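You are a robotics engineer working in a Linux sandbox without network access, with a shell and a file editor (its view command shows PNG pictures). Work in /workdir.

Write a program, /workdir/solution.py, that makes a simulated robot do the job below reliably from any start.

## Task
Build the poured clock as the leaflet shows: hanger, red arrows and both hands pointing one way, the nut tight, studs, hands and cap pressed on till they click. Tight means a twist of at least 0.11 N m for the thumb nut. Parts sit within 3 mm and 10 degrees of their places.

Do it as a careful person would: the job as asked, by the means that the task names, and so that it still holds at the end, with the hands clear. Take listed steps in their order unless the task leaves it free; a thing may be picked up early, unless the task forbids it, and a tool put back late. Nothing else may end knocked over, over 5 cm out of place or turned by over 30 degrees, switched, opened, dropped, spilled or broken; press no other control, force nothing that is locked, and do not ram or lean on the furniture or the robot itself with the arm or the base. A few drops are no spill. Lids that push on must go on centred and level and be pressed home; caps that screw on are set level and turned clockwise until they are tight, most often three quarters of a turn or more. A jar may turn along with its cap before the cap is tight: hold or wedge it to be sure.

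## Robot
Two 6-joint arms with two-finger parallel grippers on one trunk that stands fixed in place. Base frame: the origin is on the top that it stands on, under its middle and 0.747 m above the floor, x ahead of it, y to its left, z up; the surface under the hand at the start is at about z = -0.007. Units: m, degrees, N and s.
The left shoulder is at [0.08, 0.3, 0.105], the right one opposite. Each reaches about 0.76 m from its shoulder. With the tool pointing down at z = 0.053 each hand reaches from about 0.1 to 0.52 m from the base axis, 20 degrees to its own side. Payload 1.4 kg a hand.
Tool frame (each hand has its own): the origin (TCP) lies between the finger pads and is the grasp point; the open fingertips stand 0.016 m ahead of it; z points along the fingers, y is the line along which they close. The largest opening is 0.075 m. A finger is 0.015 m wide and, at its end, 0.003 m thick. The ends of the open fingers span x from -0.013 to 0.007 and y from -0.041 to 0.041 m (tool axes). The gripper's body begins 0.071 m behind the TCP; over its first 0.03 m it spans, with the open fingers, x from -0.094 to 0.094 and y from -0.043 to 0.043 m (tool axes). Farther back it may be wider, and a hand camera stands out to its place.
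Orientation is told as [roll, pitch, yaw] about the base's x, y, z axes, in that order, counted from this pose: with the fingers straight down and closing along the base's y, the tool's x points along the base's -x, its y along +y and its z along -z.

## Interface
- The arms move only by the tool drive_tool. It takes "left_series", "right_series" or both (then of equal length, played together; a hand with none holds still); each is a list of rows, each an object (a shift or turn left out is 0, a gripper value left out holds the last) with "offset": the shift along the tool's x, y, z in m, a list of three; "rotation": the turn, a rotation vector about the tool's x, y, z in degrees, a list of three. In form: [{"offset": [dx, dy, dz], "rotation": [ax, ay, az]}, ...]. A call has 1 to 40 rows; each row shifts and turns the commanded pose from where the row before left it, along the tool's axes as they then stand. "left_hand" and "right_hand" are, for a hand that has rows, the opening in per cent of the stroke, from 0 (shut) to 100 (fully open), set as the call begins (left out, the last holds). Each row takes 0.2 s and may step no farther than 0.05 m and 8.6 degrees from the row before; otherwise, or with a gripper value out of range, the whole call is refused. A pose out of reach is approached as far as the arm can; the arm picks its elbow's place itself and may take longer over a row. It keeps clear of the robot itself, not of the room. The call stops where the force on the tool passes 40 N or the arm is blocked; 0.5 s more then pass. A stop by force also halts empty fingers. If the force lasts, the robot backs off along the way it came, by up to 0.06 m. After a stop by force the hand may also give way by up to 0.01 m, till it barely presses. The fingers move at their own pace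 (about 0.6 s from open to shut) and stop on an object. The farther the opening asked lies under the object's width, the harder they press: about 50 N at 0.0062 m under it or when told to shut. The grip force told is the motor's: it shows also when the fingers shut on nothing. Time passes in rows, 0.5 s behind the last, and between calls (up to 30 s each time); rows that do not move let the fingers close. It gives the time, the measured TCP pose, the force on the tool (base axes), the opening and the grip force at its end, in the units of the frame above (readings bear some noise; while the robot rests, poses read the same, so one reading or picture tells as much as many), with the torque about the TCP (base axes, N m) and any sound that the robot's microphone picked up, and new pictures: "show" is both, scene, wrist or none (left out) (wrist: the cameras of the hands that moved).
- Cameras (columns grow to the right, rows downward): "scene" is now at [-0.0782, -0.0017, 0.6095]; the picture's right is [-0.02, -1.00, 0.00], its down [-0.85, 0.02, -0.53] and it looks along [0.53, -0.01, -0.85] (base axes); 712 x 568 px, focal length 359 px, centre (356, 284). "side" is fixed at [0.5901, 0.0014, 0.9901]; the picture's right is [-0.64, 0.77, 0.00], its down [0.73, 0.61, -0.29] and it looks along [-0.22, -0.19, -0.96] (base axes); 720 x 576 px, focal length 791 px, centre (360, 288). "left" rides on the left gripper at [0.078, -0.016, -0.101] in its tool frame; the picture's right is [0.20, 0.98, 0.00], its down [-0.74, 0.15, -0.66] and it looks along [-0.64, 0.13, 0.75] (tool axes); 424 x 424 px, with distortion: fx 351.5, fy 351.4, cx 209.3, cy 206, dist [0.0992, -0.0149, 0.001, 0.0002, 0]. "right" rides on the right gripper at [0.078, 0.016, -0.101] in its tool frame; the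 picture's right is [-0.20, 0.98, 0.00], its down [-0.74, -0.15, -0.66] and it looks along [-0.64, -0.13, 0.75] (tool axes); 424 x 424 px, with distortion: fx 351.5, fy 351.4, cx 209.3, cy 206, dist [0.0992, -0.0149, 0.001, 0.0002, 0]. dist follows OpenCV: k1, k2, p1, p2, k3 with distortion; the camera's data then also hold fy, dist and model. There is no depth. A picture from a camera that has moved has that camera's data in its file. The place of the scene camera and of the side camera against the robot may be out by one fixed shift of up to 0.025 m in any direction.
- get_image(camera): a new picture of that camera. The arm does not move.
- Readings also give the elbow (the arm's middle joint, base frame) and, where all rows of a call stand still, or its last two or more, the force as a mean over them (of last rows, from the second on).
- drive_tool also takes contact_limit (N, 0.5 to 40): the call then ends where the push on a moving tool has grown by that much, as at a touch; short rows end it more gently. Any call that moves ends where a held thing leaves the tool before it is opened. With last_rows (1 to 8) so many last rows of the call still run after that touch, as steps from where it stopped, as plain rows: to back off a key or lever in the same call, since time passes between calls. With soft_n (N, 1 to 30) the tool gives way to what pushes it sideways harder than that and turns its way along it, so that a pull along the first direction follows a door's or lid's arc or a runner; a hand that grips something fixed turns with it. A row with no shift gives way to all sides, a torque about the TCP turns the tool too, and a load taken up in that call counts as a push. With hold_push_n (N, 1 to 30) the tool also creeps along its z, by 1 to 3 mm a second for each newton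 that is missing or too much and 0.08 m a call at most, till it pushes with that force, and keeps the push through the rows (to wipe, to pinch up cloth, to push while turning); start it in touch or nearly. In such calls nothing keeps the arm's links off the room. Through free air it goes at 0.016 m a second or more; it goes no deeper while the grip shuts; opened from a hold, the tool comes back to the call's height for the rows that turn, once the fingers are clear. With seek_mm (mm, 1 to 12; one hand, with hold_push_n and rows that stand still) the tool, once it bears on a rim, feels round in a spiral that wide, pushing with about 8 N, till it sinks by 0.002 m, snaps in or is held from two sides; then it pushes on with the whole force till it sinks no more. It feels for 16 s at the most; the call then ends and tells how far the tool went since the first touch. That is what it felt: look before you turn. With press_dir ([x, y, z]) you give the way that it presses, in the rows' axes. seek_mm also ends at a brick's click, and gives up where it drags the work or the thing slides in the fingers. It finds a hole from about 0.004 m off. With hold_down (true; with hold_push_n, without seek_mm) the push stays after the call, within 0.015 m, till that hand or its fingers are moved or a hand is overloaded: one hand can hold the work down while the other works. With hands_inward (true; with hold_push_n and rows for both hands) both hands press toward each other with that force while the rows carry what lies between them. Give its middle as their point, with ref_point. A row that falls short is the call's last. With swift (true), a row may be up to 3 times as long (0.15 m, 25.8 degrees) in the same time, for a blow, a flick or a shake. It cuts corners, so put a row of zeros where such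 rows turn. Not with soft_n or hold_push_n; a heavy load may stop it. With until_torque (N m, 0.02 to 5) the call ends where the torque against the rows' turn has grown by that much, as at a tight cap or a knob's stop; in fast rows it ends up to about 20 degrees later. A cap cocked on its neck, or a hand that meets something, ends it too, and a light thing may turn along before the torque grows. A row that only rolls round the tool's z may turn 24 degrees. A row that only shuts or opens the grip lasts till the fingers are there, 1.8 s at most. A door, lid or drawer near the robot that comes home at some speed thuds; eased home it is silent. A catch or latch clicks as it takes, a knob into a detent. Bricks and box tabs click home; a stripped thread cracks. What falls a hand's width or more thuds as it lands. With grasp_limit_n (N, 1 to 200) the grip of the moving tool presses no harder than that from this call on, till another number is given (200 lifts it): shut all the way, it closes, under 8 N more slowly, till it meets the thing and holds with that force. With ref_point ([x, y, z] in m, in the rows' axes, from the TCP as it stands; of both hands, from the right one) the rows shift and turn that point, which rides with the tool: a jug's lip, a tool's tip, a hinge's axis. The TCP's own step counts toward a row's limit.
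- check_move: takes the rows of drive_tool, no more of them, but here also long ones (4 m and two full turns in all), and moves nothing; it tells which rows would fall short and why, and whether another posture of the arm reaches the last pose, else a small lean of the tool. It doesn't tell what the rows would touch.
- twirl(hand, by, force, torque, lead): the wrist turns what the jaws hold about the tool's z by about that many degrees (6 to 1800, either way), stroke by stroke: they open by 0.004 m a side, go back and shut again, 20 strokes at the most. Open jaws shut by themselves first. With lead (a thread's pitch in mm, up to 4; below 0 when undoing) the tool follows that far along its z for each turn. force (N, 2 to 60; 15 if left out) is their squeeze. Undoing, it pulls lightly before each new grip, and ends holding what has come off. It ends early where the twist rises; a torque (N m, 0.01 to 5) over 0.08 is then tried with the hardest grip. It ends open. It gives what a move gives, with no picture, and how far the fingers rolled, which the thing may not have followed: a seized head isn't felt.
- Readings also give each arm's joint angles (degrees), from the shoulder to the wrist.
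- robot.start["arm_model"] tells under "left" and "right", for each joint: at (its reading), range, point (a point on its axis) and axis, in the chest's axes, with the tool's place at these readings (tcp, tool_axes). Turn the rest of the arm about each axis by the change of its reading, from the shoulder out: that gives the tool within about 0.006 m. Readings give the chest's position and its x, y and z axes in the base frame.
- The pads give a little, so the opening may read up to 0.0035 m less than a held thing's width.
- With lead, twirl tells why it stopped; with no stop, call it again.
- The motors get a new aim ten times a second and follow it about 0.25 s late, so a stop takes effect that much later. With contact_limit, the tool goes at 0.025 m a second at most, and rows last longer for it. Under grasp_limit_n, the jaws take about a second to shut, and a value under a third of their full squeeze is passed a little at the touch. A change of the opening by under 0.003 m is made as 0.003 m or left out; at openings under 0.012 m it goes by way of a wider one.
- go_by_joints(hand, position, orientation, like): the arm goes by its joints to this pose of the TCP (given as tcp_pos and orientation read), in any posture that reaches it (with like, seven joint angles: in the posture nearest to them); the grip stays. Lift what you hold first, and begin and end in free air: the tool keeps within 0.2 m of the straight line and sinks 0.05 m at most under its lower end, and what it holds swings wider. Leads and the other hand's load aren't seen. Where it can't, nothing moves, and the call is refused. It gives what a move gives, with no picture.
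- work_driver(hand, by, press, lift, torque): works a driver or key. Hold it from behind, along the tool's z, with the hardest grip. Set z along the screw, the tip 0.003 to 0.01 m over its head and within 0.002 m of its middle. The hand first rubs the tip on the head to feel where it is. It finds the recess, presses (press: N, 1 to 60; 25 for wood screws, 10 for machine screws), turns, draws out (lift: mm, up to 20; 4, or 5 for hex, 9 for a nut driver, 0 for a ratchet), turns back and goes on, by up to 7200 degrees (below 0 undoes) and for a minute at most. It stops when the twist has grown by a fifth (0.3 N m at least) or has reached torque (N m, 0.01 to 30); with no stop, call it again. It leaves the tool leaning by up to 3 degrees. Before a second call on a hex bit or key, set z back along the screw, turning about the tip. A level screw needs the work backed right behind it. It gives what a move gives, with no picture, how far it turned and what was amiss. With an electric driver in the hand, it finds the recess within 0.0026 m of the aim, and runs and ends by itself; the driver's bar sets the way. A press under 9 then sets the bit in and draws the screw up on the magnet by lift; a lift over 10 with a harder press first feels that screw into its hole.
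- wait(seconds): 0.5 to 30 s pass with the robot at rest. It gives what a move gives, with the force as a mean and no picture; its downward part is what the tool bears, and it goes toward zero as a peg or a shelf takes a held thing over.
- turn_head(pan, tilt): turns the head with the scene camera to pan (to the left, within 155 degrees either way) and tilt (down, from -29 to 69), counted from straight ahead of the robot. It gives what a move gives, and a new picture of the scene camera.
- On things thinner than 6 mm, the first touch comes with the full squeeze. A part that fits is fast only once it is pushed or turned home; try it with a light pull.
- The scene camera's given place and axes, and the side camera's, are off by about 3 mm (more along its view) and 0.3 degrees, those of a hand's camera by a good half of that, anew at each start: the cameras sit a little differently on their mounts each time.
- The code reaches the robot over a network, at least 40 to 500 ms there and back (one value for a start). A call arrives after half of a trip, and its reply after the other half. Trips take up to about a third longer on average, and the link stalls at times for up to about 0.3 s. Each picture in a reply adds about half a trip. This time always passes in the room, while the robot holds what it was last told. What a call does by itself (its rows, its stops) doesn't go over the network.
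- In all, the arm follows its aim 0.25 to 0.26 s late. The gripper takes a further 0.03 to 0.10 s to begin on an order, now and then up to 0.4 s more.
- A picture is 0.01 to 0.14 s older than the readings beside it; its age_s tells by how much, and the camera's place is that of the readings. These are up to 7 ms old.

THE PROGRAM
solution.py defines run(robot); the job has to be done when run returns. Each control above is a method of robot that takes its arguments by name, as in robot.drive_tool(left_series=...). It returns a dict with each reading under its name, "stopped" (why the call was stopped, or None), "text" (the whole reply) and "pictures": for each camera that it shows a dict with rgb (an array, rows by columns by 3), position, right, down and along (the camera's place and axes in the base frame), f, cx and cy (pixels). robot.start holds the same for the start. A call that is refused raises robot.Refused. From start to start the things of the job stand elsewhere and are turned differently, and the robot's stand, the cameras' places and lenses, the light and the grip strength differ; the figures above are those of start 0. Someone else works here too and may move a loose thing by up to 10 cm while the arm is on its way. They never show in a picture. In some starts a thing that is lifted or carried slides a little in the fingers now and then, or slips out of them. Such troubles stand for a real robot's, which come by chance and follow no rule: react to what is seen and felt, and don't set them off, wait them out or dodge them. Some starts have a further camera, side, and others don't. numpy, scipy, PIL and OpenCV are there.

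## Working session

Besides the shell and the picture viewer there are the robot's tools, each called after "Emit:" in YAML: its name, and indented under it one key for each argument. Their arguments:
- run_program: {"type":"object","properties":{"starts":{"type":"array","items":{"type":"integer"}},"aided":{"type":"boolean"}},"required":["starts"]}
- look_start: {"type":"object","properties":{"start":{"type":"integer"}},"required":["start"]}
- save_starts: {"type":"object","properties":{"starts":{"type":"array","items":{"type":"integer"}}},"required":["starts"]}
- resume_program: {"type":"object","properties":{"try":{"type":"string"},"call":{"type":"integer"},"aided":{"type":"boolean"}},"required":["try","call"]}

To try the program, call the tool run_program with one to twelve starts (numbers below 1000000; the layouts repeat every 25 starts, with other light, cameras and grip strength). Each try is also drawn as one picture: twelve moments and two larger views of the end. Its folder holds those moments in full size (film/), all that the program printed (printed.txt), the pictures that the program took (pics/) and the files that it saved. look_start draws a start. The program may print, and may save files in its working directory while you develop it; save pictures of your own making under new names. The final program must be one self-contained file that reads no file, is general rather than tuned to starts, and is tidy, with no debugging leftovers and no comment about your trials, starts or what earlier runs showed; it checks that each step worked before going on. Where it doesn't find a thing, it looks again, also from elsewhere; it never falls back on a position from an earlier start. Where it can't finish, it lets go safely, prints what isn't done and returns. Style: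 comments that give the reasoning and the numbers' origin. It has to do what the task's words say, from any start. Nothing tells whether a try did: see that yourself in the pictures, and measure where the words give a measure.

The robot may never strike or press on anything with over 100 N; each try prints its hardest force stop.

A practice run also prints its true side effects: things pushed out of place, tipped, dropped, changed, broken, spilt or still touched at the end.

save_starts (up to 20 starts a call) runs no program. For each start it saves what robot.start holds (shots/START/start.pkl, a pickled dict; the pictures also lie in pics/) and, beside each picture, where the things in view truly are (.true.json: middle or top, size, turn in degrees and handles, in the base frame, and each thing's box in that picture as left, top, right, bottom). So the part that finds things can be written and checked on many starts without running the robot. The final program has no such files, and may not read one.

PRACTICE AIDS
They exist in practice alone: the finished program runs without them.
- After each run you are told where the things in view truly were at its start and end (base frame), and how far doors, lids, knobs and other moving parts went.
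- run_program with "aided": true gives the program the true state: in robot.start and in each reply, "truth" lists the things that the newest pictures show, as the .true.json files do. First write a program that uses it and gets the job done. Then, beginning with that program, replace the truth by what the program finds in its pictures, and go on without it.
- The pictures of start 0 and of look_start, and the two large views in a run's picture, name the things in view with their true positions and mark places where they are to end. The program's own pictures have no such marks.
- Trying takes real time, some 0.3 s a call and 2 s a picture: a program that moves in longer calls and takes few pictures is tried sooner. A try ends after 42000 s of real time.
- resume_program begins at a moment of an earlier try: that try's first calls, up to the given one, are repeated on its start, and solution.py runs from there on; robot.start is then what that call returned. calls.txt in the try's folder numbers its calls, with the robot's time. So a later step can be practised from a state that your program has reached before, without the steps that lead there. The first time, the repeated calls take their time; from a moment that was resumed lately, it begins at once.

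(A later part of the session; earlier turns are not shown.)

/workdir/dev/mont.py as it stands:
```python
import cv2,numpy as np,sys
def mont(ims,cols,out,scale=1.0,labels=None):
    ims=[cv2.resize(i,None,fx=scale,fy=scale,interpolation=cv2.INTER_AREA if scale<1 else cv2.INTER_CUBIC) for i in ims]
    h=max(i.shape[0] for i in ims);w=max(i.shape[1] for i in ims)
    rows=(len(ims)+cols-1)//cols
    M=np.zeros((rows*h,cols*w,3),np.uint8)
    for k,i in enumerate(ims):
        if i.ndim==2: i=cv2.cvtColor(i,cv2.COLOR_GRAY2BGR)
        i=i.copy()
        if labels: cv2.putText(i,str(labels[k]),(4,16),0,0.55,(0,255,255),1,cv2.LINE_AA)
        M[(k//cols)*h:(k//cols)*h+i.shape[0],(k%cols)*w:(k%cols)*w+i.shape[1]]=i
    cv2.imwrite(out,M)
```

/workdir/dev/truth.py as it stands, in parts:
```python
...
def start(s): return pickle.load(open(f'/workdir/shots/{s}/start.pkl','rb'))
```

View /workdir/v/scenes9.png

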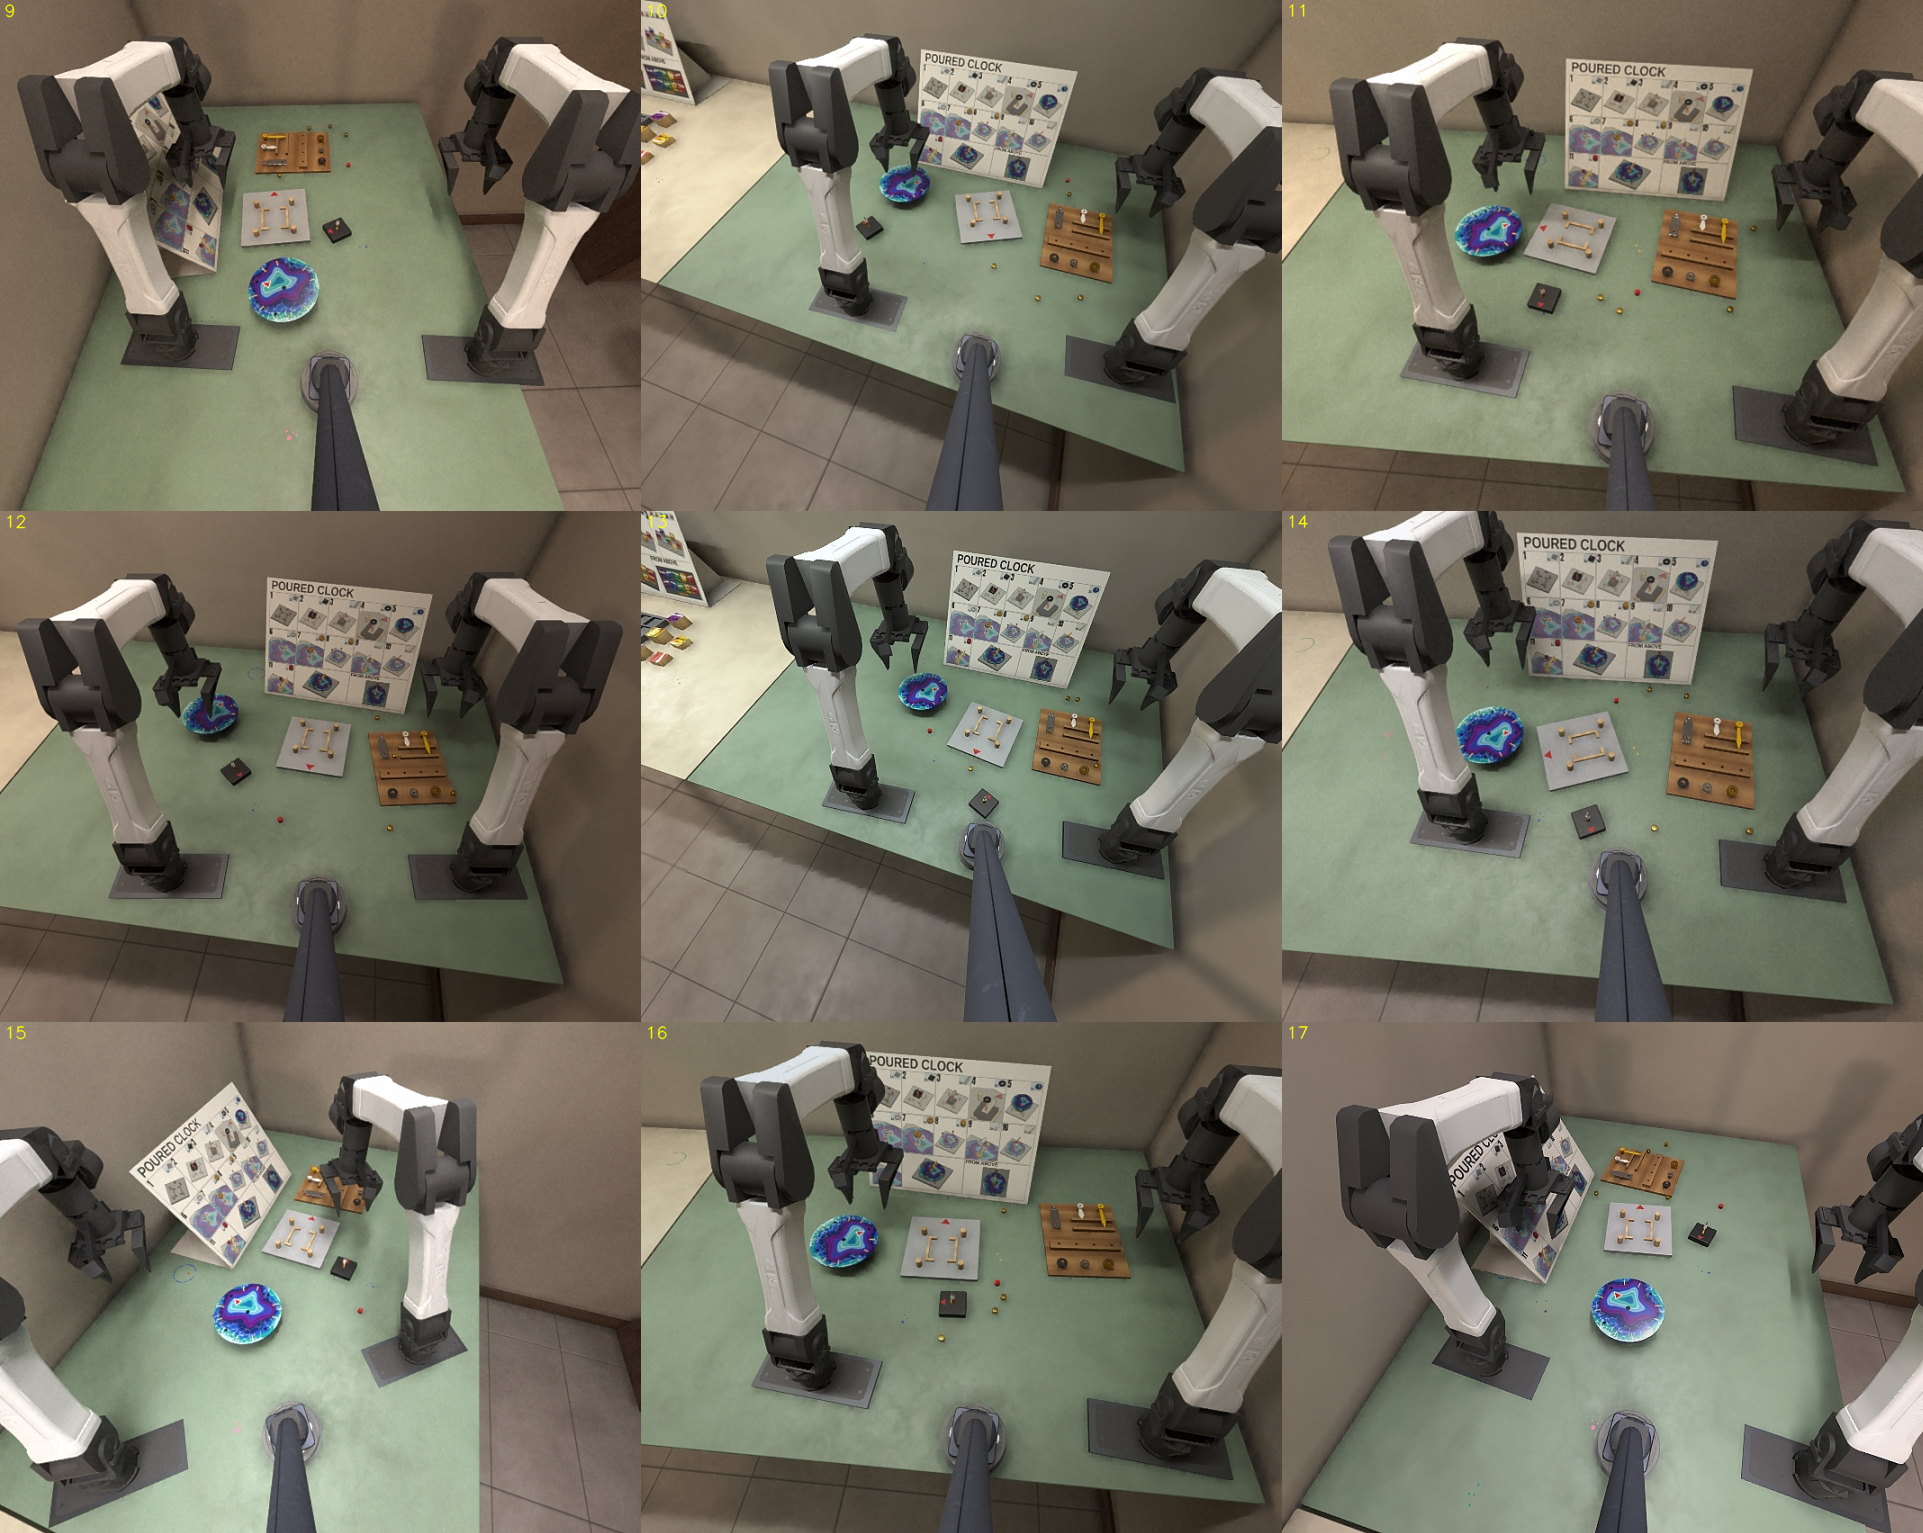

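```bash
cd /workdir; cat > solution.py <<'EOF'
import numpy as np, time, os, sys
from scipy.spatial.transform import Rotation as Rot
R0=np.diag([-1.,1,-1])
def rot_of(o): return Rot.from_euler('xyz',o,degrees=True).as_matrix()@R0
def ori_of(R): return Rot.from_matrix(R@R0).as_euler('xyz',degrees=True)
def run(robot):
    print(os.getcwd(), sys.version, os.cpu_count())
    print([m for m in dir(robot) if not m.startswith('_')])
    T={t['name']:t for t in robot.start['truth']} if isinstance(robot.start['truth'],list) else robot.start['truth']
    print(robot.start['truth'])
    def show(r,h):
        print('  t',r['time'],r[h+'_tcp_pos'],r[h+'_orientation'],r[h+'_ft_force'],r[h+'_joint angles'],r['stopped'])
    def look(h,p,o):
        t=time.time()
        try: r=robot.go_by_joints(hand=h,position=list(map(float,p)),orientation=list(map(float,o)))
        except robot.Refused as e:
            print('refused',e);return
        print('go',p,o,time.time()-t);show(r,h)
        t=time.time();q=robot.get_image(camera=h);print('img',time.time()-t,list(q.keys()))
        return r
    c=lambda n,dz:np.array(T[n]['centre'])+[0,0,dz]
    r=look('right',c('parts board',0.12),[0,0,0]);print(r['text'])
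    look('right',c('steel washer',0.045),[0,0,0])
    look('right',c('hour hand',0.045),[0,0,0])
    look('right',c('hour hand',0.045),[0,0,90])
    look('right',c('steel hanger',0.045),[0,0,90])
    look('right',c('clock holder',0.12),[0,0,50])
    for off in ([0.01,0,0],[0.001,0,0],[0.001,0,0],[0.001,0,0],[0,0,0],[0,0,0],[-0.001,0,0],[-0.001,0,0],[-0.001,0,0],[-0.001,0,0],[-0.001,0,0],[-0.001,0,0]):
        t=time.time()
        r=robot.drive_tool(right_series=[{'offset':off}]);print(off,time.time()-t);show(r,'right')
    print(r['text'])
    print(robot.check_move(right_series=[{'offset':[0,0,-0.3]}]))
    look('right',c('clock movement',0.06),[0,0,70])
    look('right',c('red cap',0.06),[0,0,70])
    look('right',c('red cap',0.035),[0,0,70])
    look('left',c('poured dial',0.06),[0,0,0])
EOF
```

```text
(no output)
```

Emit:
run_program:
  starts: [7]
  aided: true

```text
start 7: the program ran to its end; ended at 28 s after 32 calls; force stops 0; side effects: none; picture: runs/003_start7/film.png
truly, at the start (base frame, m): clock holder middle [0.336, 0.043, 0.012], turned 177.0 degrees; clock movement middle [0.144, 0.11, 0.024], turned -157.0 degrees; steel hanger middle [0.378, -0.145, 0.014], turned -87.0 degrees; rubber washer middle [0.24, -0.152, 0.015], turned -177.0 degrees; poured dial middle [0.278, 0.254, 0.033], turned -174.0 degrees; steel washer middle [0.242, -0.202, 0.015], turned -177.0 degrees; thumb nut middle [0.245, -0.252, 0.018], turned -177.0 degrees; hour stud middle [0.177, -0.104, 0.003], turned -33.0 degrees; hour stud middle [0.191, -0.219, 0.003], turned 3.0 degrees; hour stud middle [0.474, -0.099, 0.003], turned -26.0 degrees; hour stud middle [0.248, -0.332, 0.003], turned -30.0 degrees; hour hand middle [0.399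, -0.209, 0.017], turned 93.0 degrees; minute hand middle [0.388, -0.259, 0.017], turned 93.0 degrees; red cap middle [0.144, -0.146, 0.002], turned -157.0 degrees; parts board middle [0.328, -0.208, 0.008], turned -87.0 degrees; leaflet middle [0.612, 0.135, 0.128], turned -92.0 degrees
truly, at the end (base frame, m): clock holder middle [0.336, 0.043, 0.012], turned 177.0 degrees; clock movement middle [0.144, 0.11, 0.024], turned -157.0 degrees; steel hanger middle [0.378, -0.145, 0.014], turned -87.0 degrees; rubber washer middle [0.24, -0.152, 0.015], turned -177.0 degrees; poured dial middle [0.278, 0.254, 0.033], turned -174.0 degrees; steel washer middle [0.242, -0.202, 0.015], turned -177.0 degrees; thumb nut middle [0.245, -0.252, 0.018], turned -177.0 degrees; hour stud middle [0.177, -0.104, 0.003], turned -33.0 degrees; hour stud middle [0.191, -0.219, 0.003], turned 3.0 degrees; hour stud middle [0.474, -0.099, 0.003], turned -26.0 degrees; hour stud middle [0.248, -0.332, 0.003], turned -30.0 degrees; hour hand middle [0.399, -0.209, 0.017], turned 93.0 degrees; minute hand middle [0.388, -0.259, 0.017], turned 93.0 degrees; red cap middle [0.144, -0.146, 0.002], turned -157.0 degrees; parts board middle [0.328, -0.208, 0.008], turned -87.0 degrees; leaflet middle [0.612, 0.135, 0.128], turned -92.0 degrees
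0.02, 0.02, 0.002], 'yaw': -177.0, 'tilt': 0, 'foot_top_z': [0.014, 0.015]}, {'name': 'thumb nut', 'centre': [0.245, -0.252, 0.018], 'size': [0.023, 0.023, 0.008], 'yaw': -177.0, 'tilt': 0, 'foot_top_z': [0.014, 0.022]}, {'name': 'hour stud', 'centre': [0.177, -0.104, 0.003], 'size': [0.012, 0.012, 0.014], 'yaw': -33.0, 'tilt': 0, 'foot_top_z': [-0.004, 0.009]}, {'name': 'hour stud', 'centre': [0.191, -0.219, 0.003], 'size': [0.012, 0.012, 0.014], 'yaw': 3.0, 'tilt': 0, 'foot_top_z': [-0.004, 0.009]}, {'name': 'hour stud', 'centre': [0.474, -0.099, 0.003], 'size': [0.012, 0.012, 0.014], 'yaw': -26.0, 'tilt': 0, 'foot_top_z': [-0.004, 0.009]}, {'name': 'hour stud', 'centre': [0.248, -0.332, 0.003], 'size': [0.012, 0.012, 0.014], 'yaw': -30.0, 'tilt': 0, 'foot_top_z': [-0.004, 0.009]}, {'name': 'hour hand', 'centre': [0.399, -0.209, 0.017], 'size': [0.015, 0.048, 0.006], 'yaw': 93.0, 'tilt': 0, 'foot_top_z': [0.014, 0.02]}, {'name': 'minute hand', 'centre': [0.388, -0.259, 0.017], 'size': [0.015, 0.076, 0.006], 'yaw': 93.0, 'tilt': 0, 'foot_top_z': [0.014, 0.02]}, {'name': 'red cap', 'centre': [0.144, -0.146, 0.002], 'size': [0.012, 0.012, 0.012], 'yaw': -157.0, 'tilt': 0, 'foot_top_z': [-0.004, 0.008]}, {'name': 'parts board', 'centre': [0.328, -0.208, 0.008], 'size': [0.18, 0.22, 0.025], 'yaw': -87.0, 'tilt': 0, 'foot_top_z': [-0.004, 0.021]}, {'name': 'leaflet', 'centre': [0.612, 0.135, 0.128], 'size': [0.42, 0.193, 0.265], 'yaw': -92.0, 'tilt': 0, 'foot_top_z': [-0.004, 0.261]}], 'pictures': {}}
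go [0.144 0.11  0.084] [0, 0, 70] 0.7235102653503418
  t 21.8 [0.1412, 0.1101, 0.0858] [0.1, -0.2, 70.5] [-0.8, -5.2, -2.0] [78.0, 46.6, 0.0, 48.0, 85.2, 89.9, 7.5] None
img 0.4832429885864258 ['stopped', 'text', 'taken', 'truth', 'pictures']
go [ 0.144 -0.146  0.062] [0, 0, 70] 0.9793596267700195
  t 24.1 [0.1432, -0.1442, 0.0627] [0.1, 0.2, 69.9] [-0.1, 1.8, 1.0] [63.4, -9.4, 0.0, 127.6, 62.0, 89.9, -6.5] None
img 0.5647807121276855 ['stopped', 'text', 'taken', 'truth', 'pictures']
go [ 0.144 -0.146  0.037] [0, 0, 70] 0.49550962448120117
  t 25.5 [0.1426, -0.1443, 0.0388] [0.1, -0.2, 69.9] [0.4, 0.0, 0.9] [63.5, -8.2, 0.0, 132.2, 55.8, 89.9, -6.4] None
img 0.41741204261779785 ['stopped', 'text', 'taken', 'truth', 'pictures']
go [0.278 0.254 0.093] [0, 0, 0] 0.7167544364929199
  t 27.3 [0.2787, 0.2541, 0.0928] [-0.1, 0.3, 0.0] [2.5, -0.9, 1.9] [9.8, -0.3, 0.0, 112.3, 68.3, 89.9, 9.8] None
img 0.47216081619262695 ['stopped', 'text', 'taken', 'truth', 'pictures']
```

```bash
cd /workdir; ls runs runs/003_start7 runs/003_start7/*/; cut -c1-400 runs/003_start7/printed.txt; head -5 runs/003_start7/calls.txt; python3 -c "
import sys,glob;sys.path.insert(0,'dev')
from mont import *
f=sorted(glob.glob('runs/003_start7/pics/*.png'))
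f=[x for x in f if '000_' not in x]
mont([cv2.imread(x) for x in f],4,'v/a.png',1.15,[x[-13:] for x in f])"
```

```text
runs:
003_start7

runs/003_start7:
calls.txt
film
film.png
pics
printed.txt
solution.py

runs/003_start7/film/:
00_0s.png
01_0s.png
02_6s.png
03_6s.png
04_12s.png
05_12s.png
06_18s.png
07_18s.png
08_24s.png
09_24s.png
10_28s.png
11_28s.png

runs/003_start7/pics/:
000_left.json
000_left.png
000_right.json
000_right.png
000_scene.json
000_scene.png
000_side.json
000_side.png
002_right.json
002_right.png
004_right.json
004_right.png
006_right.json
006_right.png
009_right.json
009_right.png
011_right.json
011_right.png
029_right.json
029_right.png
032_right.json
032_right.png
034_right.json
034_right.png
036_left.json
036_left.png
/workdir/runs/003_start7 3.13.15 (main, Aug  5 2026, 12:25:43) [GCC 15.3.0] 2
['Refused', 'start']
[{'name': 'clock holder', 'centre': [0.336, 0.043, 0.012], 'size': [0.17, 0.175, 0.033], 'yaw': 177.0, 'tilt': 0, 'foot_top_z': [-0.004, 0.029]}, {'name': 'clock movement', 'centre': [0.144, 0.11, 0.024], 'size': [0.056, 0.056, 0.057], 'yaw': -157.0, 'tilt': 0, 'foot_top_z': [-0.004, 0.053]}, {'name': 'steel hanger', 'centre': [0.378, -0.145, 0.014], 'size': [0.022, 0.072, 0.001], 'yaw': -87.0, 't
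go [ 0.328 -0.208  0.128] [0, 0, 0] 0.5128538608551025
  t 1.1 [0.3295, -0.208, 0.1281] [0.1, 0.4, 0.1] [2.4, 0.1, 2.1] [16.2, 12.2, 0.0, 90.4, 77.7, 89.8, 16.1] None
img 0.38664698600769043 ['stopped', 'text', 'taken', 'truth', 'pictures']
time: 1.1
left_tcp_pos: [0.3968, 0.2964, 0.1163]
left_orientation: [-0.3, 0.8, 0.0]
left_ft_force: [0.5, 1.0, -0.1]
left_wrist_torque: [0.0, -0.04, 0.01]
left_opening: 0.075
left_grasp_force: 0.0
left_joint angles: [0.4, 25.1, 0.0, 76.0, 79.8, 89.7, 0.4]
left_elbow: [0.192, 0.2991, 0.3441]
right_tcp_pos: [0.3295, -0.208, 0.1281]
right_orientation: [0.1, 0.4, 0.1]
right_ft_force: [2.4, 0.1, 2.1]
right_wrist_torque: [0.02, 0.07, 0.06]
right_opening: 0.075
right_grasp_force: 0.0
right_joint angles: [16.2, 12.2, 0.0, 90.4, 77.7, 89.8, 16.1]
right_elbow: [0.1331, -0.279, 0.3629]
chest position: [-0.0002, -0.0001, 0.105]
chest axes: [[1.0, 0.0, 0.0], [0.0, 1.0, 0.0], [0.0, 0.0, 1.0]]
head pan, tilt: [3.6, 55.3]
go [ 0.242 -0.202  0.06 ] [0, 0, 0] 0.6469244956970215
  t 2.8 [0.2433, -0.2013, 0.0605] [0.3, 0.3, 0.1] [1.8, -0.4, 0.5] [23.3, -3.2, 0.0, 122.5, 60.7, 89.6, 23.2] None
img 0.3719329833984375 ['stopped', 'text', 'taken', 'truth', 'pictures']
go [ 0.399 -0.209  0.062] [0, 0, 0] 0.7016828060150146
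  t 4.6 [0.3978, -0.2065, 0.0628] [0.3, -0.2, 0.2] [-3.3, -0.9, -1.0] [13.7, 27.6, 0.0, 84.3, 67.9, 89.8, 13.5] None
img 0.37351059913635254 ['stopped', 'text', 'taken', 'truth', 'pictures']
go [ 0.399 -0.209  0.062] [0, 0, 90] 0.7415149211883545
  t 6.4 [0.3991, -0.2094, 0.0609] [0.2, 0.1, 89.4] [0.3, -0.8, -0.2] [21.6, 21.9, 0.0, 92.9, 65.4, 90.0, -67.8] None
img 0.4709041118621826 ['stopped', 'text', 'taken', 'truth', 'pictures']
go [ 0.378 -0.145  0.059] [0, 0, 90] 0.555483341217041
  t 7.9 [0.3774, -0.1464, 0.0597] [0.2, 0.0, 90.0] [-4.1, -2.1, -1.3] [31.9, 23.8, 0.0, 90.6, 65.7, 89.9, -58.1] None
img 0.36756181716918945 ['stopped', 'text', 'taken', 'truth', 'pictures']
refused it found no way there; nothing moved
[0.01, 0, 0] 0.43460917472839355
  t 9.5 [0.3783, -0.1531, 0.0572] [0.5, 0.2, 90.0] [2.4, 1.3, 0.6] [30.9, 23.7, 0.0, 91.4, 65.4, 89.9, -59.1] None
[0.001, 0, 0] 0.40476393699645996
  t 10.4 [0.3776, -0.1549, 0.0577] [0.6, 0.2, 89.9] [-0.8, -0.2, -0.6] [30.7, 23.4, 0.0, 91.7, 65.5, 89.9, -59.2] None
[0.001, 0, 0] 0.4136085510253906
  t 11.4 [0.3778, -0.156, 0.0578] [0.4, 0.1, 89.9] [2.9, 2.7, -0.4] [30.6, 23.1, 0.0, 92.0, 65.3, 89.9, -59.3] None
[0.001, 0, 0] 0.446730375289917
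  t 12.4 [0.3777, -0.1565, 0.0578] [0.5, 0.2, 89.9] [1.1, 1.5, -0.2] [30.5, 23.2, 0.0, 92.0, 65.4, 89.9, -59.4] None
[0, 0, 0] 0.5710561275482178
  t 13.3 [0.3777, -0.1565, 0.0578] [0.5, 0.2, 89.9] [1.2, 0.2, -0.2] [30.5, 23.2, 0.0, 92.0, 65.3, 89.9, -59.4] None
[0, 0, 0] 0.41890645027160645
  t 14.3 [0.3777, -0.1565, 0.0578] [0.5, 0.2, 89.9] [1.4, 0.7, -0.1] [30.5, 23.2, 0.0, 92.0, 65.3, 89.9, -59.4] None
[-0.001, 0, 0] 0.41454052925109863
  t 15.3 [0.3777, -0.1565, 0.0578] [0.5, 0.2, 89.9] [0.8, 0.6, 0.0] [30.5, 23.2, 0.0, 92.0, 65.3, 89.9, -59.4] None
[-0.001, 0, 0] 0.44416189193725586
  t 16.2 [0.3777, -0.156, 0.0577] [0.5, 0.1, 90.0] [0.0, 0.6, -0.2] [30.6, 23.2, 0.0, 92.0, 65.3, 89.9, -59.4] None
[-0.001, 0, 0] 0.41618943214416504
  t 17.2 [0.3773, -0.1553, 0.0578] [0.5, 0.2, 90.1] [0.3, -0.6, -0.3] [30.7, 23.2, 0.0, 92.0, 65.4, 89.9, -59.4] None
[-0.001, 0, 0] 0.41567444801330566
  t 18.2 [0.3772, -0.155, 0.0578] [0.5, 0.2, 90.1] [-1.5, -1.2, -1.7] [30.7, 23.2, 0.0, 92.0, 65.4, 89.9, -59.4] None
[-0.001, 0, 0] 0.5493874549865723
  t 19.1 [0.3773, -0.1548, 0.0577] [0.4, 0.1, 90.1] [-0.7, 0.3, -0.6] [30.8, 23.2, 0.0, 92.0, 65.3, 89.9, -59.3] None
[-0.001, 0, 0] 0.4425077438354492
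  t 20.1 [0.3769, -0.1542, 0.058] [0.4, 0.1, 90.1] [-1.2, -0.5, -1.0] [30.9, 23.2, 0.0, 91.9, 65.3, 89.9, -59.2] None
time: 20.1
left_tcp_pos: [0.3968, 0.2964, 0.1163]
left_orientation: [-0.3, 0.8, 0.0]
left_ft_force: [-1.0, 0.1, -0.1]
left_wrist_torque: [0.0, -0.01, 0.02]
left_opening: 0.075
left_grasp_force: 0.0
left_joint angles: [0.4, 25.1, 0.0, 75.9, 79.8, 89.7, 0.4]
left_elbow: [0.192, 0.2991, 0.3441]
right_tcp_pos: [0.3769, -0.1542, 0.058]
right_orientation: [0.4, 0.1, 90.1]
right_ft_force: [-1.2, -0.5, -1.0]
right_wrist_torque: [0.01, 0.03, -0.02]
right_opening: 0.075
right_grasp_force: 0.0
right_joint angles: [30.9, 23.2, 0.0, 91.9, 65.3, 89.9, -59.2]
right_elbow: [0.1661, -0.2361, 0.348]
right joints allow a turn about the tool's z of: [180.0, -50.0]
chest position: [-0.0002, -0.0001, 0.105]
chest axes: [[1.0, 0.0, 0.0], [0.0, 1.0, 0.0], [0.0, 0.0, 1.0]]
head pan, tilt: [3.6, 55.3]
{'stopped': None, 'text': 'right hand would fall short: row 1 (row 1: joint 4 at its end (1 is at the shoulder); short by 0.2 m and 0.0 degrees; no clear posture reaches the last pose from here)', 'right hand would fall short': 'row 1 (row 1: joint 4 at its end (1 is at the shoulder); short by 0.2 m and 0.0 degrees; no clear posture reaches the last pose from here)', 'truth': [{'name': 'clock hold
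go [0.144 0.11  0.084] [0, 0, 70] 0.7235102653503418
  t 21.8 [0.1412, 0.1101, 0.0858] [0.1, -0.2, 70.5] [-0.8, -5.2, -2.0] [78.0, 46.6, 0.0, 48.0, 85.2, 89.9, 7.5] None
img 0.4832429885864258 ['stopped', 'text', 'taken', 'truth', 'pictures']
go [ 0.144 -0.146  0.062] [0, 0, 70] 0.9793596267700195
  t 24.1 [0.1432, -0.1442, 0.0627] [0.1, 0.2, 69.9] [-0.1, 1.8, 1.0] [63.4, -9.4, 0.0, 127.6, 62.0, 89.9, -6.5] None
img 0.5647807121276855 ['stopped', 'text', 'taken', 'truth', 'pictures']
go [ 0.144 -0.146  0.037] [0, 0, 70] 0.49550962448120117
  t 25.5 [0.1426, -0.1443, 0.0388] [0.1, -0.2, 69.9] [0.4, 0.0, 0.9] [63.5, -8.2, 0.0, 132.2, 55.8, 89.9, -6.4] None
img 0.41741204261779785 ['stopped', 'text', 'taken', 'truth', 'pictures']
go [0.278 0.254 0.093] [0, 0, 0] 0.7167544364929199
  t 27.3 [0.2787, 0.2541, 0.0928] [-0.1, 0.3, 0.0] [2.5, -0.9, 1.9] [9.8, -0.3, 0.0, 112.3, 68.3, 89.9, 9.8] None
img 0.47216081619262695 ['stopped', 'text', 'taken', 'truth', 'pictures']
1 1.1 s go_by_joints
2 1.3 s get_image
3 2.8 s go_by_joints
4 3.0 s get_image
5 4.6 s go_by_joints
```

View /workdir/v/a.png

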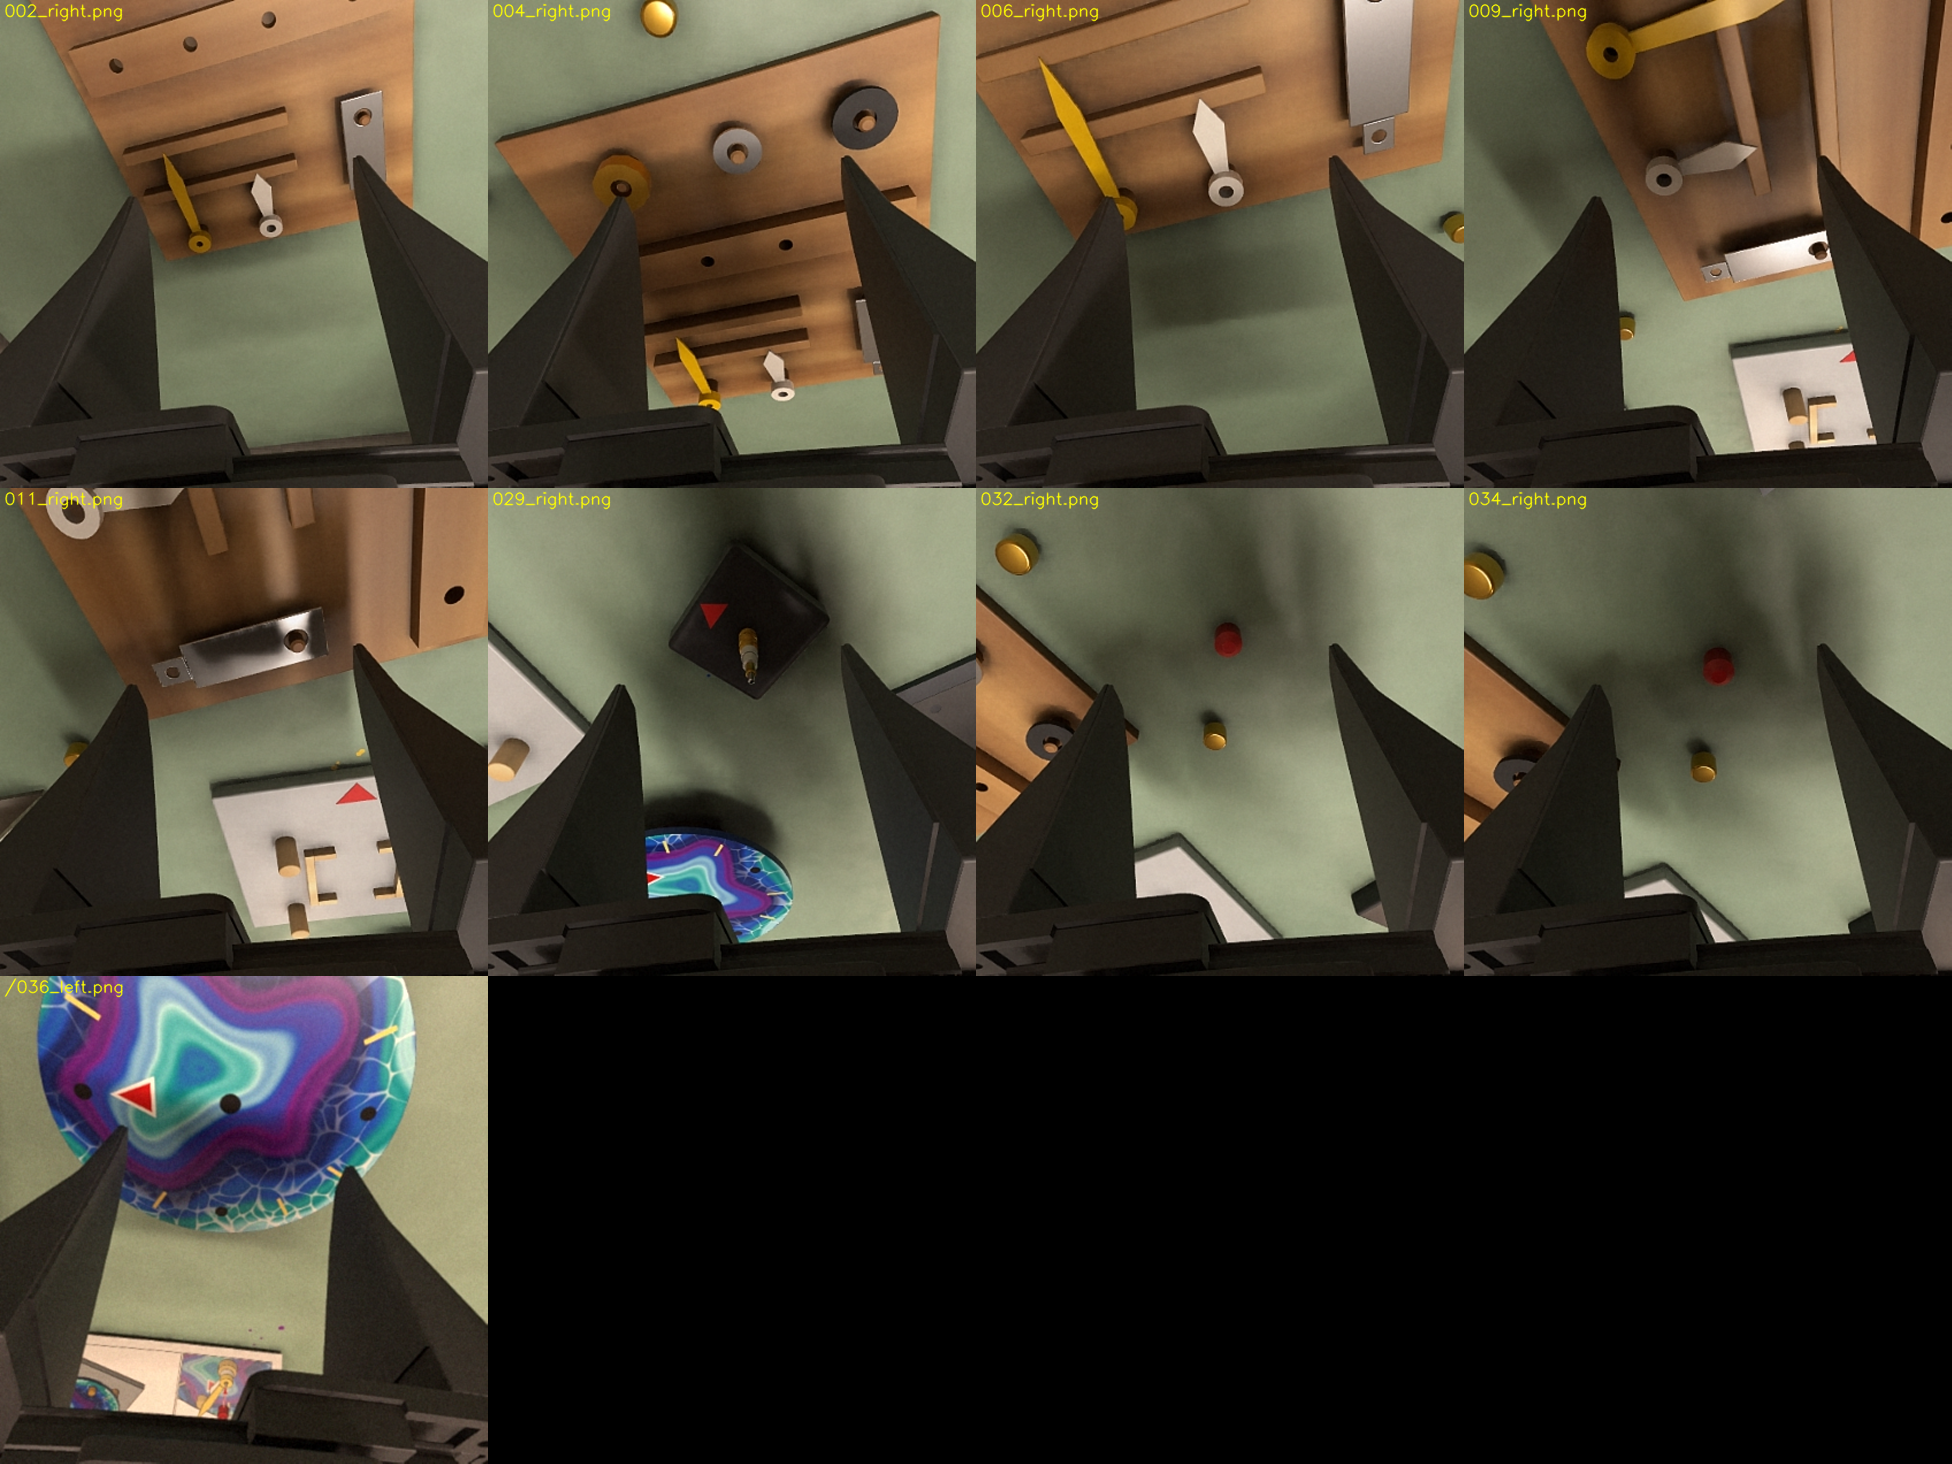

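View /workdir/runs/003_start7/film.png

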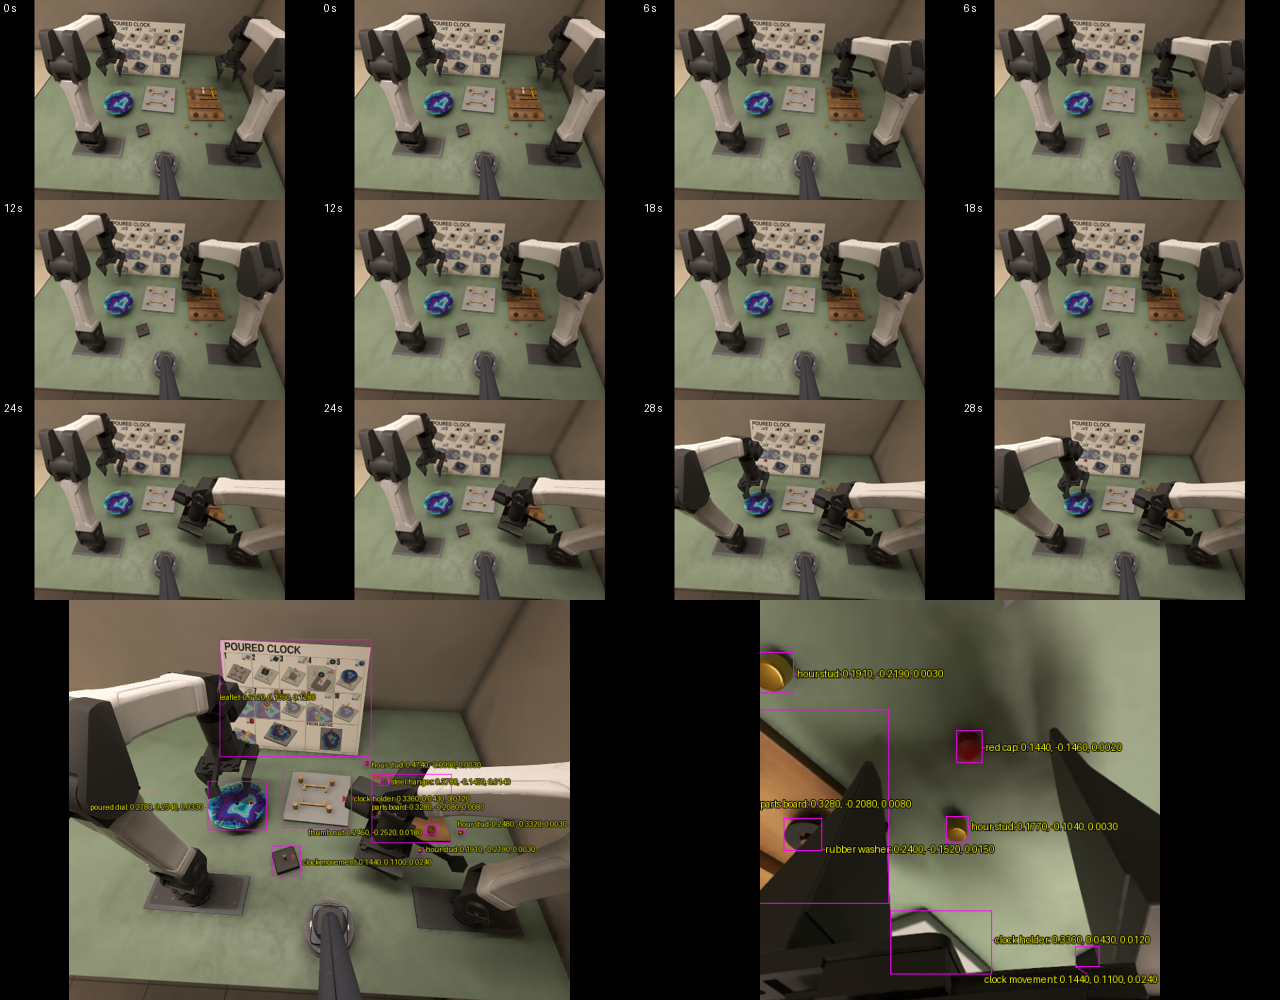

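```bash
cd /workdir; cat > dev/kin.py <<'EOF'
import numpy as np, pickle, time
from scipy.spatial.transform import Rotation as Rot
R0=np.diag([-1.,1,-1])
def rot_of(o): return Rot.from_euler('xyz',o,degrees=True).as_matrix()@R0
def ori_of(R): return Rot.from_matrix(R@R0).as_euler('xyz',degrees=True)
def Rz(a): c,s=np.cos(a),np.sin(a); return np.array([[c,-s,0],[s,c,0],[0,0,1]])
def Ry(a): c,s=np.cos(a),np.sin(a); return np.array([[c,0,s],[0,1,0],[-s,0,c]])
def Rx(a): c,s=np.cos(a),np.sin(a); return np.array([[1,0,0],[0,c,-s],[0,s,c]])
def pose(R=np.eye(3),p=(0,0,0)):
    T=np.eye(4);T[:3,:3]=R;T[:3,3]=p;return T
inv=np.linalg.inv
SIDE={'left':1,'right':-1}
rad=np.radians;deg=np.degrees
# canonical joints: yaw about +z, three pitches, side swing, roll
def canon(h,j):
    j=rad(np.array(j)); s=-SIDE[h]
    return np.array([s*j[0],j[1],j[3],j[4],s*(j[5]-np.pi/2),s*j[6]])
def limits(h):
    L=np.array([[-148,173],[-88,118],[2,175],[-88,88],[-88,88],[-118,118.]])
    if h=='left': L[0]=[-173,148]
    return rad(L)
def frames(h,q):
    R=Rz(q[0]);p=np.array([0.06,0.3*SIDE[h],0.105]);P=[p];A=[R[:,2]]
    p=p+R@[0.02,0,0];P.append(p);A.append(R[:,1]);R=R@Ry(q[1])
    p=p+R@[0,0,0.264];P.append(p);A.append(R[:,1]);R=R@Ry(q[2])
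    p=p+R@[-0.06,0,0.245];P.append(p);A.append(R[:,1]);R=R@Ry(q[3])
    p=p+R@[0,0,0.074];P.append(p);A.append(R[:,0]);R=R@Rx(q[4])
    P.append(p);A.append(R[:,2]);R=R@Rz(q[5])
    return np.array(P),np.array(A),pose(R,p+R@[0.044,0,0.1662])
def fk(h,q): return frames(h,q)[2]
def ik(h,T):
    R=T[:3,:3];W=T[:3,3]-R@[0.044,0,0.1662]-[0.06,0.3*SIDE[h],0.105]
    q0=np.arctan2(W[1],W[0]);M=Rz(-q0)@R
    q4=np.arcsin(-M[1,2]);a=np.arctan2(M[0,2],M[2,2])%(2*np.pi);q5=np.arctan2(M[1,0],M[1,1])
    r=np.hypot(W[0],W[1])-0.02-0.074*np.sin(a);z=W[2]-0.074*np.cos(a)
    L1=0.264;L2=np.hypot(0.245,0.06);c=(r*r+z*z-L1*L1-L2*L2)/(2*L1*L2)
    if abs(c)>1: return None
    e=np.arccos(c);q1=np.arctan2(r,z)-np.arctan2(L2*np.sin(e),L1+L2*c);q2=e+np.arctan2(0.06,0.245)
    return np.array([q0,q1,q2,a-q1-q2,q4,q5])
def ok(h,q,m=2):
    if q is None: return False
    L=limits(h);return bool(np.all(q>L[:,0]+rad(m))&np.all(q<L[:,1]-rad(m)))
def tool(p,yaw=0,tilt=0,roll=0):
    """fingers lean forward (along yaw) by tilt from straight down"""
    return pose(Rz(rad(yaw))@Ry(-rad(tilt))@R0@Rz(rad(roll)),p)
class Bot:
    def __init__(s,robot):
        s.r=robot;s.last=robot.start;s.log=[];s.f=open('log.txt','a')
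        s.cmd={h:s.read(h) for h in SIDE}
    def p(s,*a): print(*a,file=s.f,flush=True)
    def read(s,h): return pose(rot_of(s.last[h+'_orientation']),s.last[h+'_tcp_pos'])
    def q(s,h): return canon(h,s.last[h+'_joint angles'])
    def jump(s,h,T):
        s.last=s.r.go_by_joints(hand=h,position=T[:3,3].tolist(),orientation=ori_of(T[:3,:3]).tolist());s.cmd[h]=T.copy();s.rec(h);return s.last
    def rec(s,h,pic=None):
        s.log.append(dict(h=h,cmd=s.cmd[h].copy() if h in SIDE else None,r={k:v for k,v in s.last.items() if k not in('pictures','truth')},pic=pic))
    def rows(s,h,Ts,opening=None,**kw):
        for i in range(0,len(Ts),40):
            rows=[]
            for T in Ts[i:i+40]:
                D=inv(s.cmd[h])@T;s.cmd[h]=T.copy()
                rows.append({'offset':D[:3,3].tolist(),'rotation':Rot.from_matrix(D[:3,:3]).as_rotvec(degrees=True).tolist()})
            a={h+'_series':rows}
            if opening is not None: a[h+'_hand']=float(np.clip(opening/0.075*100,0,100))
            s.last=s.r.drive_tool(**a,**kw);s.rec(h)
            if s.last['stopped']: s.p('STOP',s.last['stopped']);break
        return s.last
    def line(s,h,T,step=0.02,**kw):
        A=s.cmd[h];rv=Rot.from_matrix(T[:3,:3]@A[:3,:3].T).as_rotvec();d=T[:3,3]-A[:3,3]
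        n=int(max(1,np.ceil(np.linalg.norm(d)/step),np.ceil(deg(np.linalg.norm(rv))/8)))
        return s.rows(h,[pose(Rot.from_rotvec(rv*k/n).as_matrix()@A[:3,:3],A[:3,3]+d*k/n) for k in range(1,n+1)],**kw)
    def shot(s,c):
        r=s.r.get_image(camera=c);p=r['pictures'][c];p['truth']=r.get('truth');s.rec(c,p);return p
    def save(s): pickle.dump(s.log,open('log.pkl','wb'))
    def show(s,h,*a):
        r=s.last;s.p(*a,'cmd',(s.cmd[h][:3,3]*1e3).round(1),'at',(np.array(r[h+'_tcp_pos'])*1e3).round(1),r[h+'_orientation'],'F',r[h+'_ft_force'],'open',r[h+'_opening'],r[h+'_grasp_force'],r['stopped'] or '',{k:v for k,v in r.items() if not k.startswith(('left_','right_','chest','head','left j','right j')) and k not in('stopped','text','time','truth','pictures')} or '')
if __name__=='__main__':
    from truth import start
    for s in range(0,40,6):
        st=start(s)
        for h in SIDE:
            m=st['arm_model'][h];q=canon(h,m['at']);T=fk(h,q)
            print(s,h,((T[:3,3]-[0,0,0.105]-m['tcp'])*1e3).round(2),deg(Rot.from_matrix(T[:3,:3]@np.array(m['tool_axes'])).as_rotvec()).round(2),deg(ik(h,T)-q).round(3).max(),st['chest position'],end=' ')
            p=st['pictures'][h];C=pose(np.array([p['right'],p['down'],p['along']]).T,p['position']);M=inv(T)@C
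            print((M[:3,3]*1e3).round(1),Rot.from_matrix(M[:3,:3]).as_rotvec(degrees=True).round(2),p['f'],p['cx'],p['cy'],p['dist'][:2],p['rgb'].shape)
EOF
cd dev; python3 kin.py
cat > ../solution.py <<'EOF'
import sys;sys.path.insert(0,'/workdir/dev')
from kin import *
def run(robot):
    b=Bot(robot);T={t['name']:t for t in robot.start['truth']}
    rng=np.random.default_rng(0)
    def views(h,name,n,dist=(0.15,0.27)):
        c=np.array(T[name]['centre']);V=[]
        while len(V)<n:
            az=deg(np.arctan2(c[1]-0.3*SIDE[h],c[0]-0.06))
            X=tool([0,0,0],az+rng.uniform(-110,110),rng.uniform(-30,25),rng.uniform(-25,25))
            cam=np.array([0.078,-0.016*SIDE[h],-0.101]);d=np.array([0.015,0,0.016])-cam;d/=np.linalg.norm(d)
            X[:3,3]=c+rng.uniform(-.02,.02,3)*[1,1,0]-X[:3,:3]@(cam+d*rng.uniform(*dist))
            q=ik(h,X)
            if ok(h,q,4) and X[2,3]>0.075 and frames(h,q)[0][4][0]<0.46 and X[0,3]>0.14: V.append((q[5],X))
        for _,X in sorted(V,key=lambda v:v[0]):
            try:
                q0=ik(h,b.cmd[h]);q1=ik(h,X);n=int(np.abs(deg(q1-q0)).sum()/8)+2
                Ts=[fk(h,q0+(q1-q0)*k/n) for k in range(1,n+1)]
                for t in Ts: t[2,3]=max(t[2,3],0.075)
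                b.rows(h,Ts+[X]);b.shot(h);b.show(h,name)
            except robot.Refused as e: b.p(e)
    b.jump('right',b.cmd['right']);b.jump('left',b.cmd['left'])
    views('right','parts board',20,(0.17,0.3))
    views('right','clock holder',25)
    b.jump('right',tool([0.3,-0.3,0.13]))
    views('left','poured dial',25)
    views('left','clock holder',20)
    b.save()
EOF
```

```text
0 left [ 0.03 -0.04  0.07] [-0.    0.01  0.  ] -0.0 [0.0, 0.0001, 0.105] [ 76.3 -15.3 -99.9] [-34.32 -27.9   74.78] 351.5 209.3 206.0 [ 0.0992 -0.0149] (424, 424, 3)
0 right [ 0.01 -0.02  0.02] [-0.    0.01 -0.  ] 0.0 [0.0, 0.0001, 0.105] [  76.8   16.8 -100.9] [-29.47 -36.2   96.91] 351.5 209.3 206.0 [ 0.0992 -0.0149] (424, 424, 3)
6 left [ 0.01 -0.05  0.06] [-0.   -0.   -0.01] -0.0 [0.0, 0.0, 0.1052] [  76.3  -15.  -100.1] [-34.39 -27.94  74.69] 351.5 209.3 206.0 [ 0.0992 -0.0149] (424, 424, 3)
6 right [-0.04 -0.01  0.1 ] [ 0.  0. -0.] 0.0 [0.0, 0.0, 0.1052] [  76.4   16.7 -100.8] [-29.53 -36.19  96.83] 351.5 209.3 206.0 [ 0.0992 -0.0149] (424, 424, 3)
12 left [-0.05 -0.03  0.05] [-0. -0. -0.] 0.0 [-0.0001, -0.0001, 0.1049] [  76.3  -15.3 -100. ] [-34.37 -27.92  74.73] 351.5 209.3 206.0 [ 0.0992 -0.0149] (424, 424, 3)
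12 right [0.   0.04 0.1 ] [-0.   -0.01 -0.  ] -0.0 [-0.0001, -0.0001, 0.1049] [  76.5   16.6 -100.8] [-29.49 -36.21  96.83] 351.5 209.3 206.0 [ 0.0992 -0.0149] (424, 424, 3)
18 left [-0.02 -0.02  0.11] [-0.  0.  0.] -0.0 [0.0001, 0.0001, 0.1051] [  76.2  -15.4 -100. ] [-34.39 -27.96  74.73] 351.5 209.3 206.0 [ 0.0992 -0.0149] (424, 424, 3)
18 right [-0.02  0.02  0.02] [ 0. -0.  0.] -0.0 [0.0001, 0.0001, 0.1051] [  76.7   16.7 -100.9] [-29.53 -36.22  96.85] 351.5 209.3 206.0 [ 0.0992 -0.0149] (424, 424, 3)
24 left [ 0.07 -0.08  0.11] [-0.   -0.01 -0.01] -0.0 [0.0001, 0.0, 0.105] [  76.3  -15.2 -100.1] [-34.28 -27.9   74.7 ] 351.5 209.3 206.0 [ 0.0992 -0.0149] (424, 424, 3)
24 right [0.05 0.03 0.03] [ 0. -0. -0.] 0.0 [0.0001, 0.0, 0.105] [  76.5   16.6 -100.8] [-29.42 -36.19  96.83] 351.5 209.3 206.0 [ 0.0992 -0.0149] (424, 424, 3)
30 left [ 0.03 -0.05 -0.02] [-0.  0. -0.] 0.0 [0.0001, 0.0001, 0.105] [  76.4  -15.2 -100.1] [-34.34 -28.    74.74] 351.5 209.3 206.0 [ 0.0992 -0.0149] (424, 424, 3)
30 right [ 0.06 -0.01  0.07] [ 0.   -0.01 -0.  ] -0.0 [0.0001, 0.0001, 0.105] [  76.6   16.6 -100.9] [-29.47 -36.29  96.87] 351.5 209.3 206.0 [ 0.0992 -0.0149] (424, 424, 3)
36 left [-0.03 -0.03  0.07] [-0. -0.  0.] -0.0 [-0.0, 0.0, 0.105] [  76.5  -15.1 -100.1] [-34.37 -27.86  74.69] 351.5 209.3 206.0 [ 0.0992 -0.0149] (424, 424, 3)
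36 right [0.07 0.01 0.02] [-0.   -0.    0.01] -0.0 [-0.0, 0.0, 0.105] [  76.8   16.7 -100.7] [-29.5  -36.16  96.81] 351.5 209.3 206.0 [ 0.0992 -0.0149] (424, 424, 3)
```

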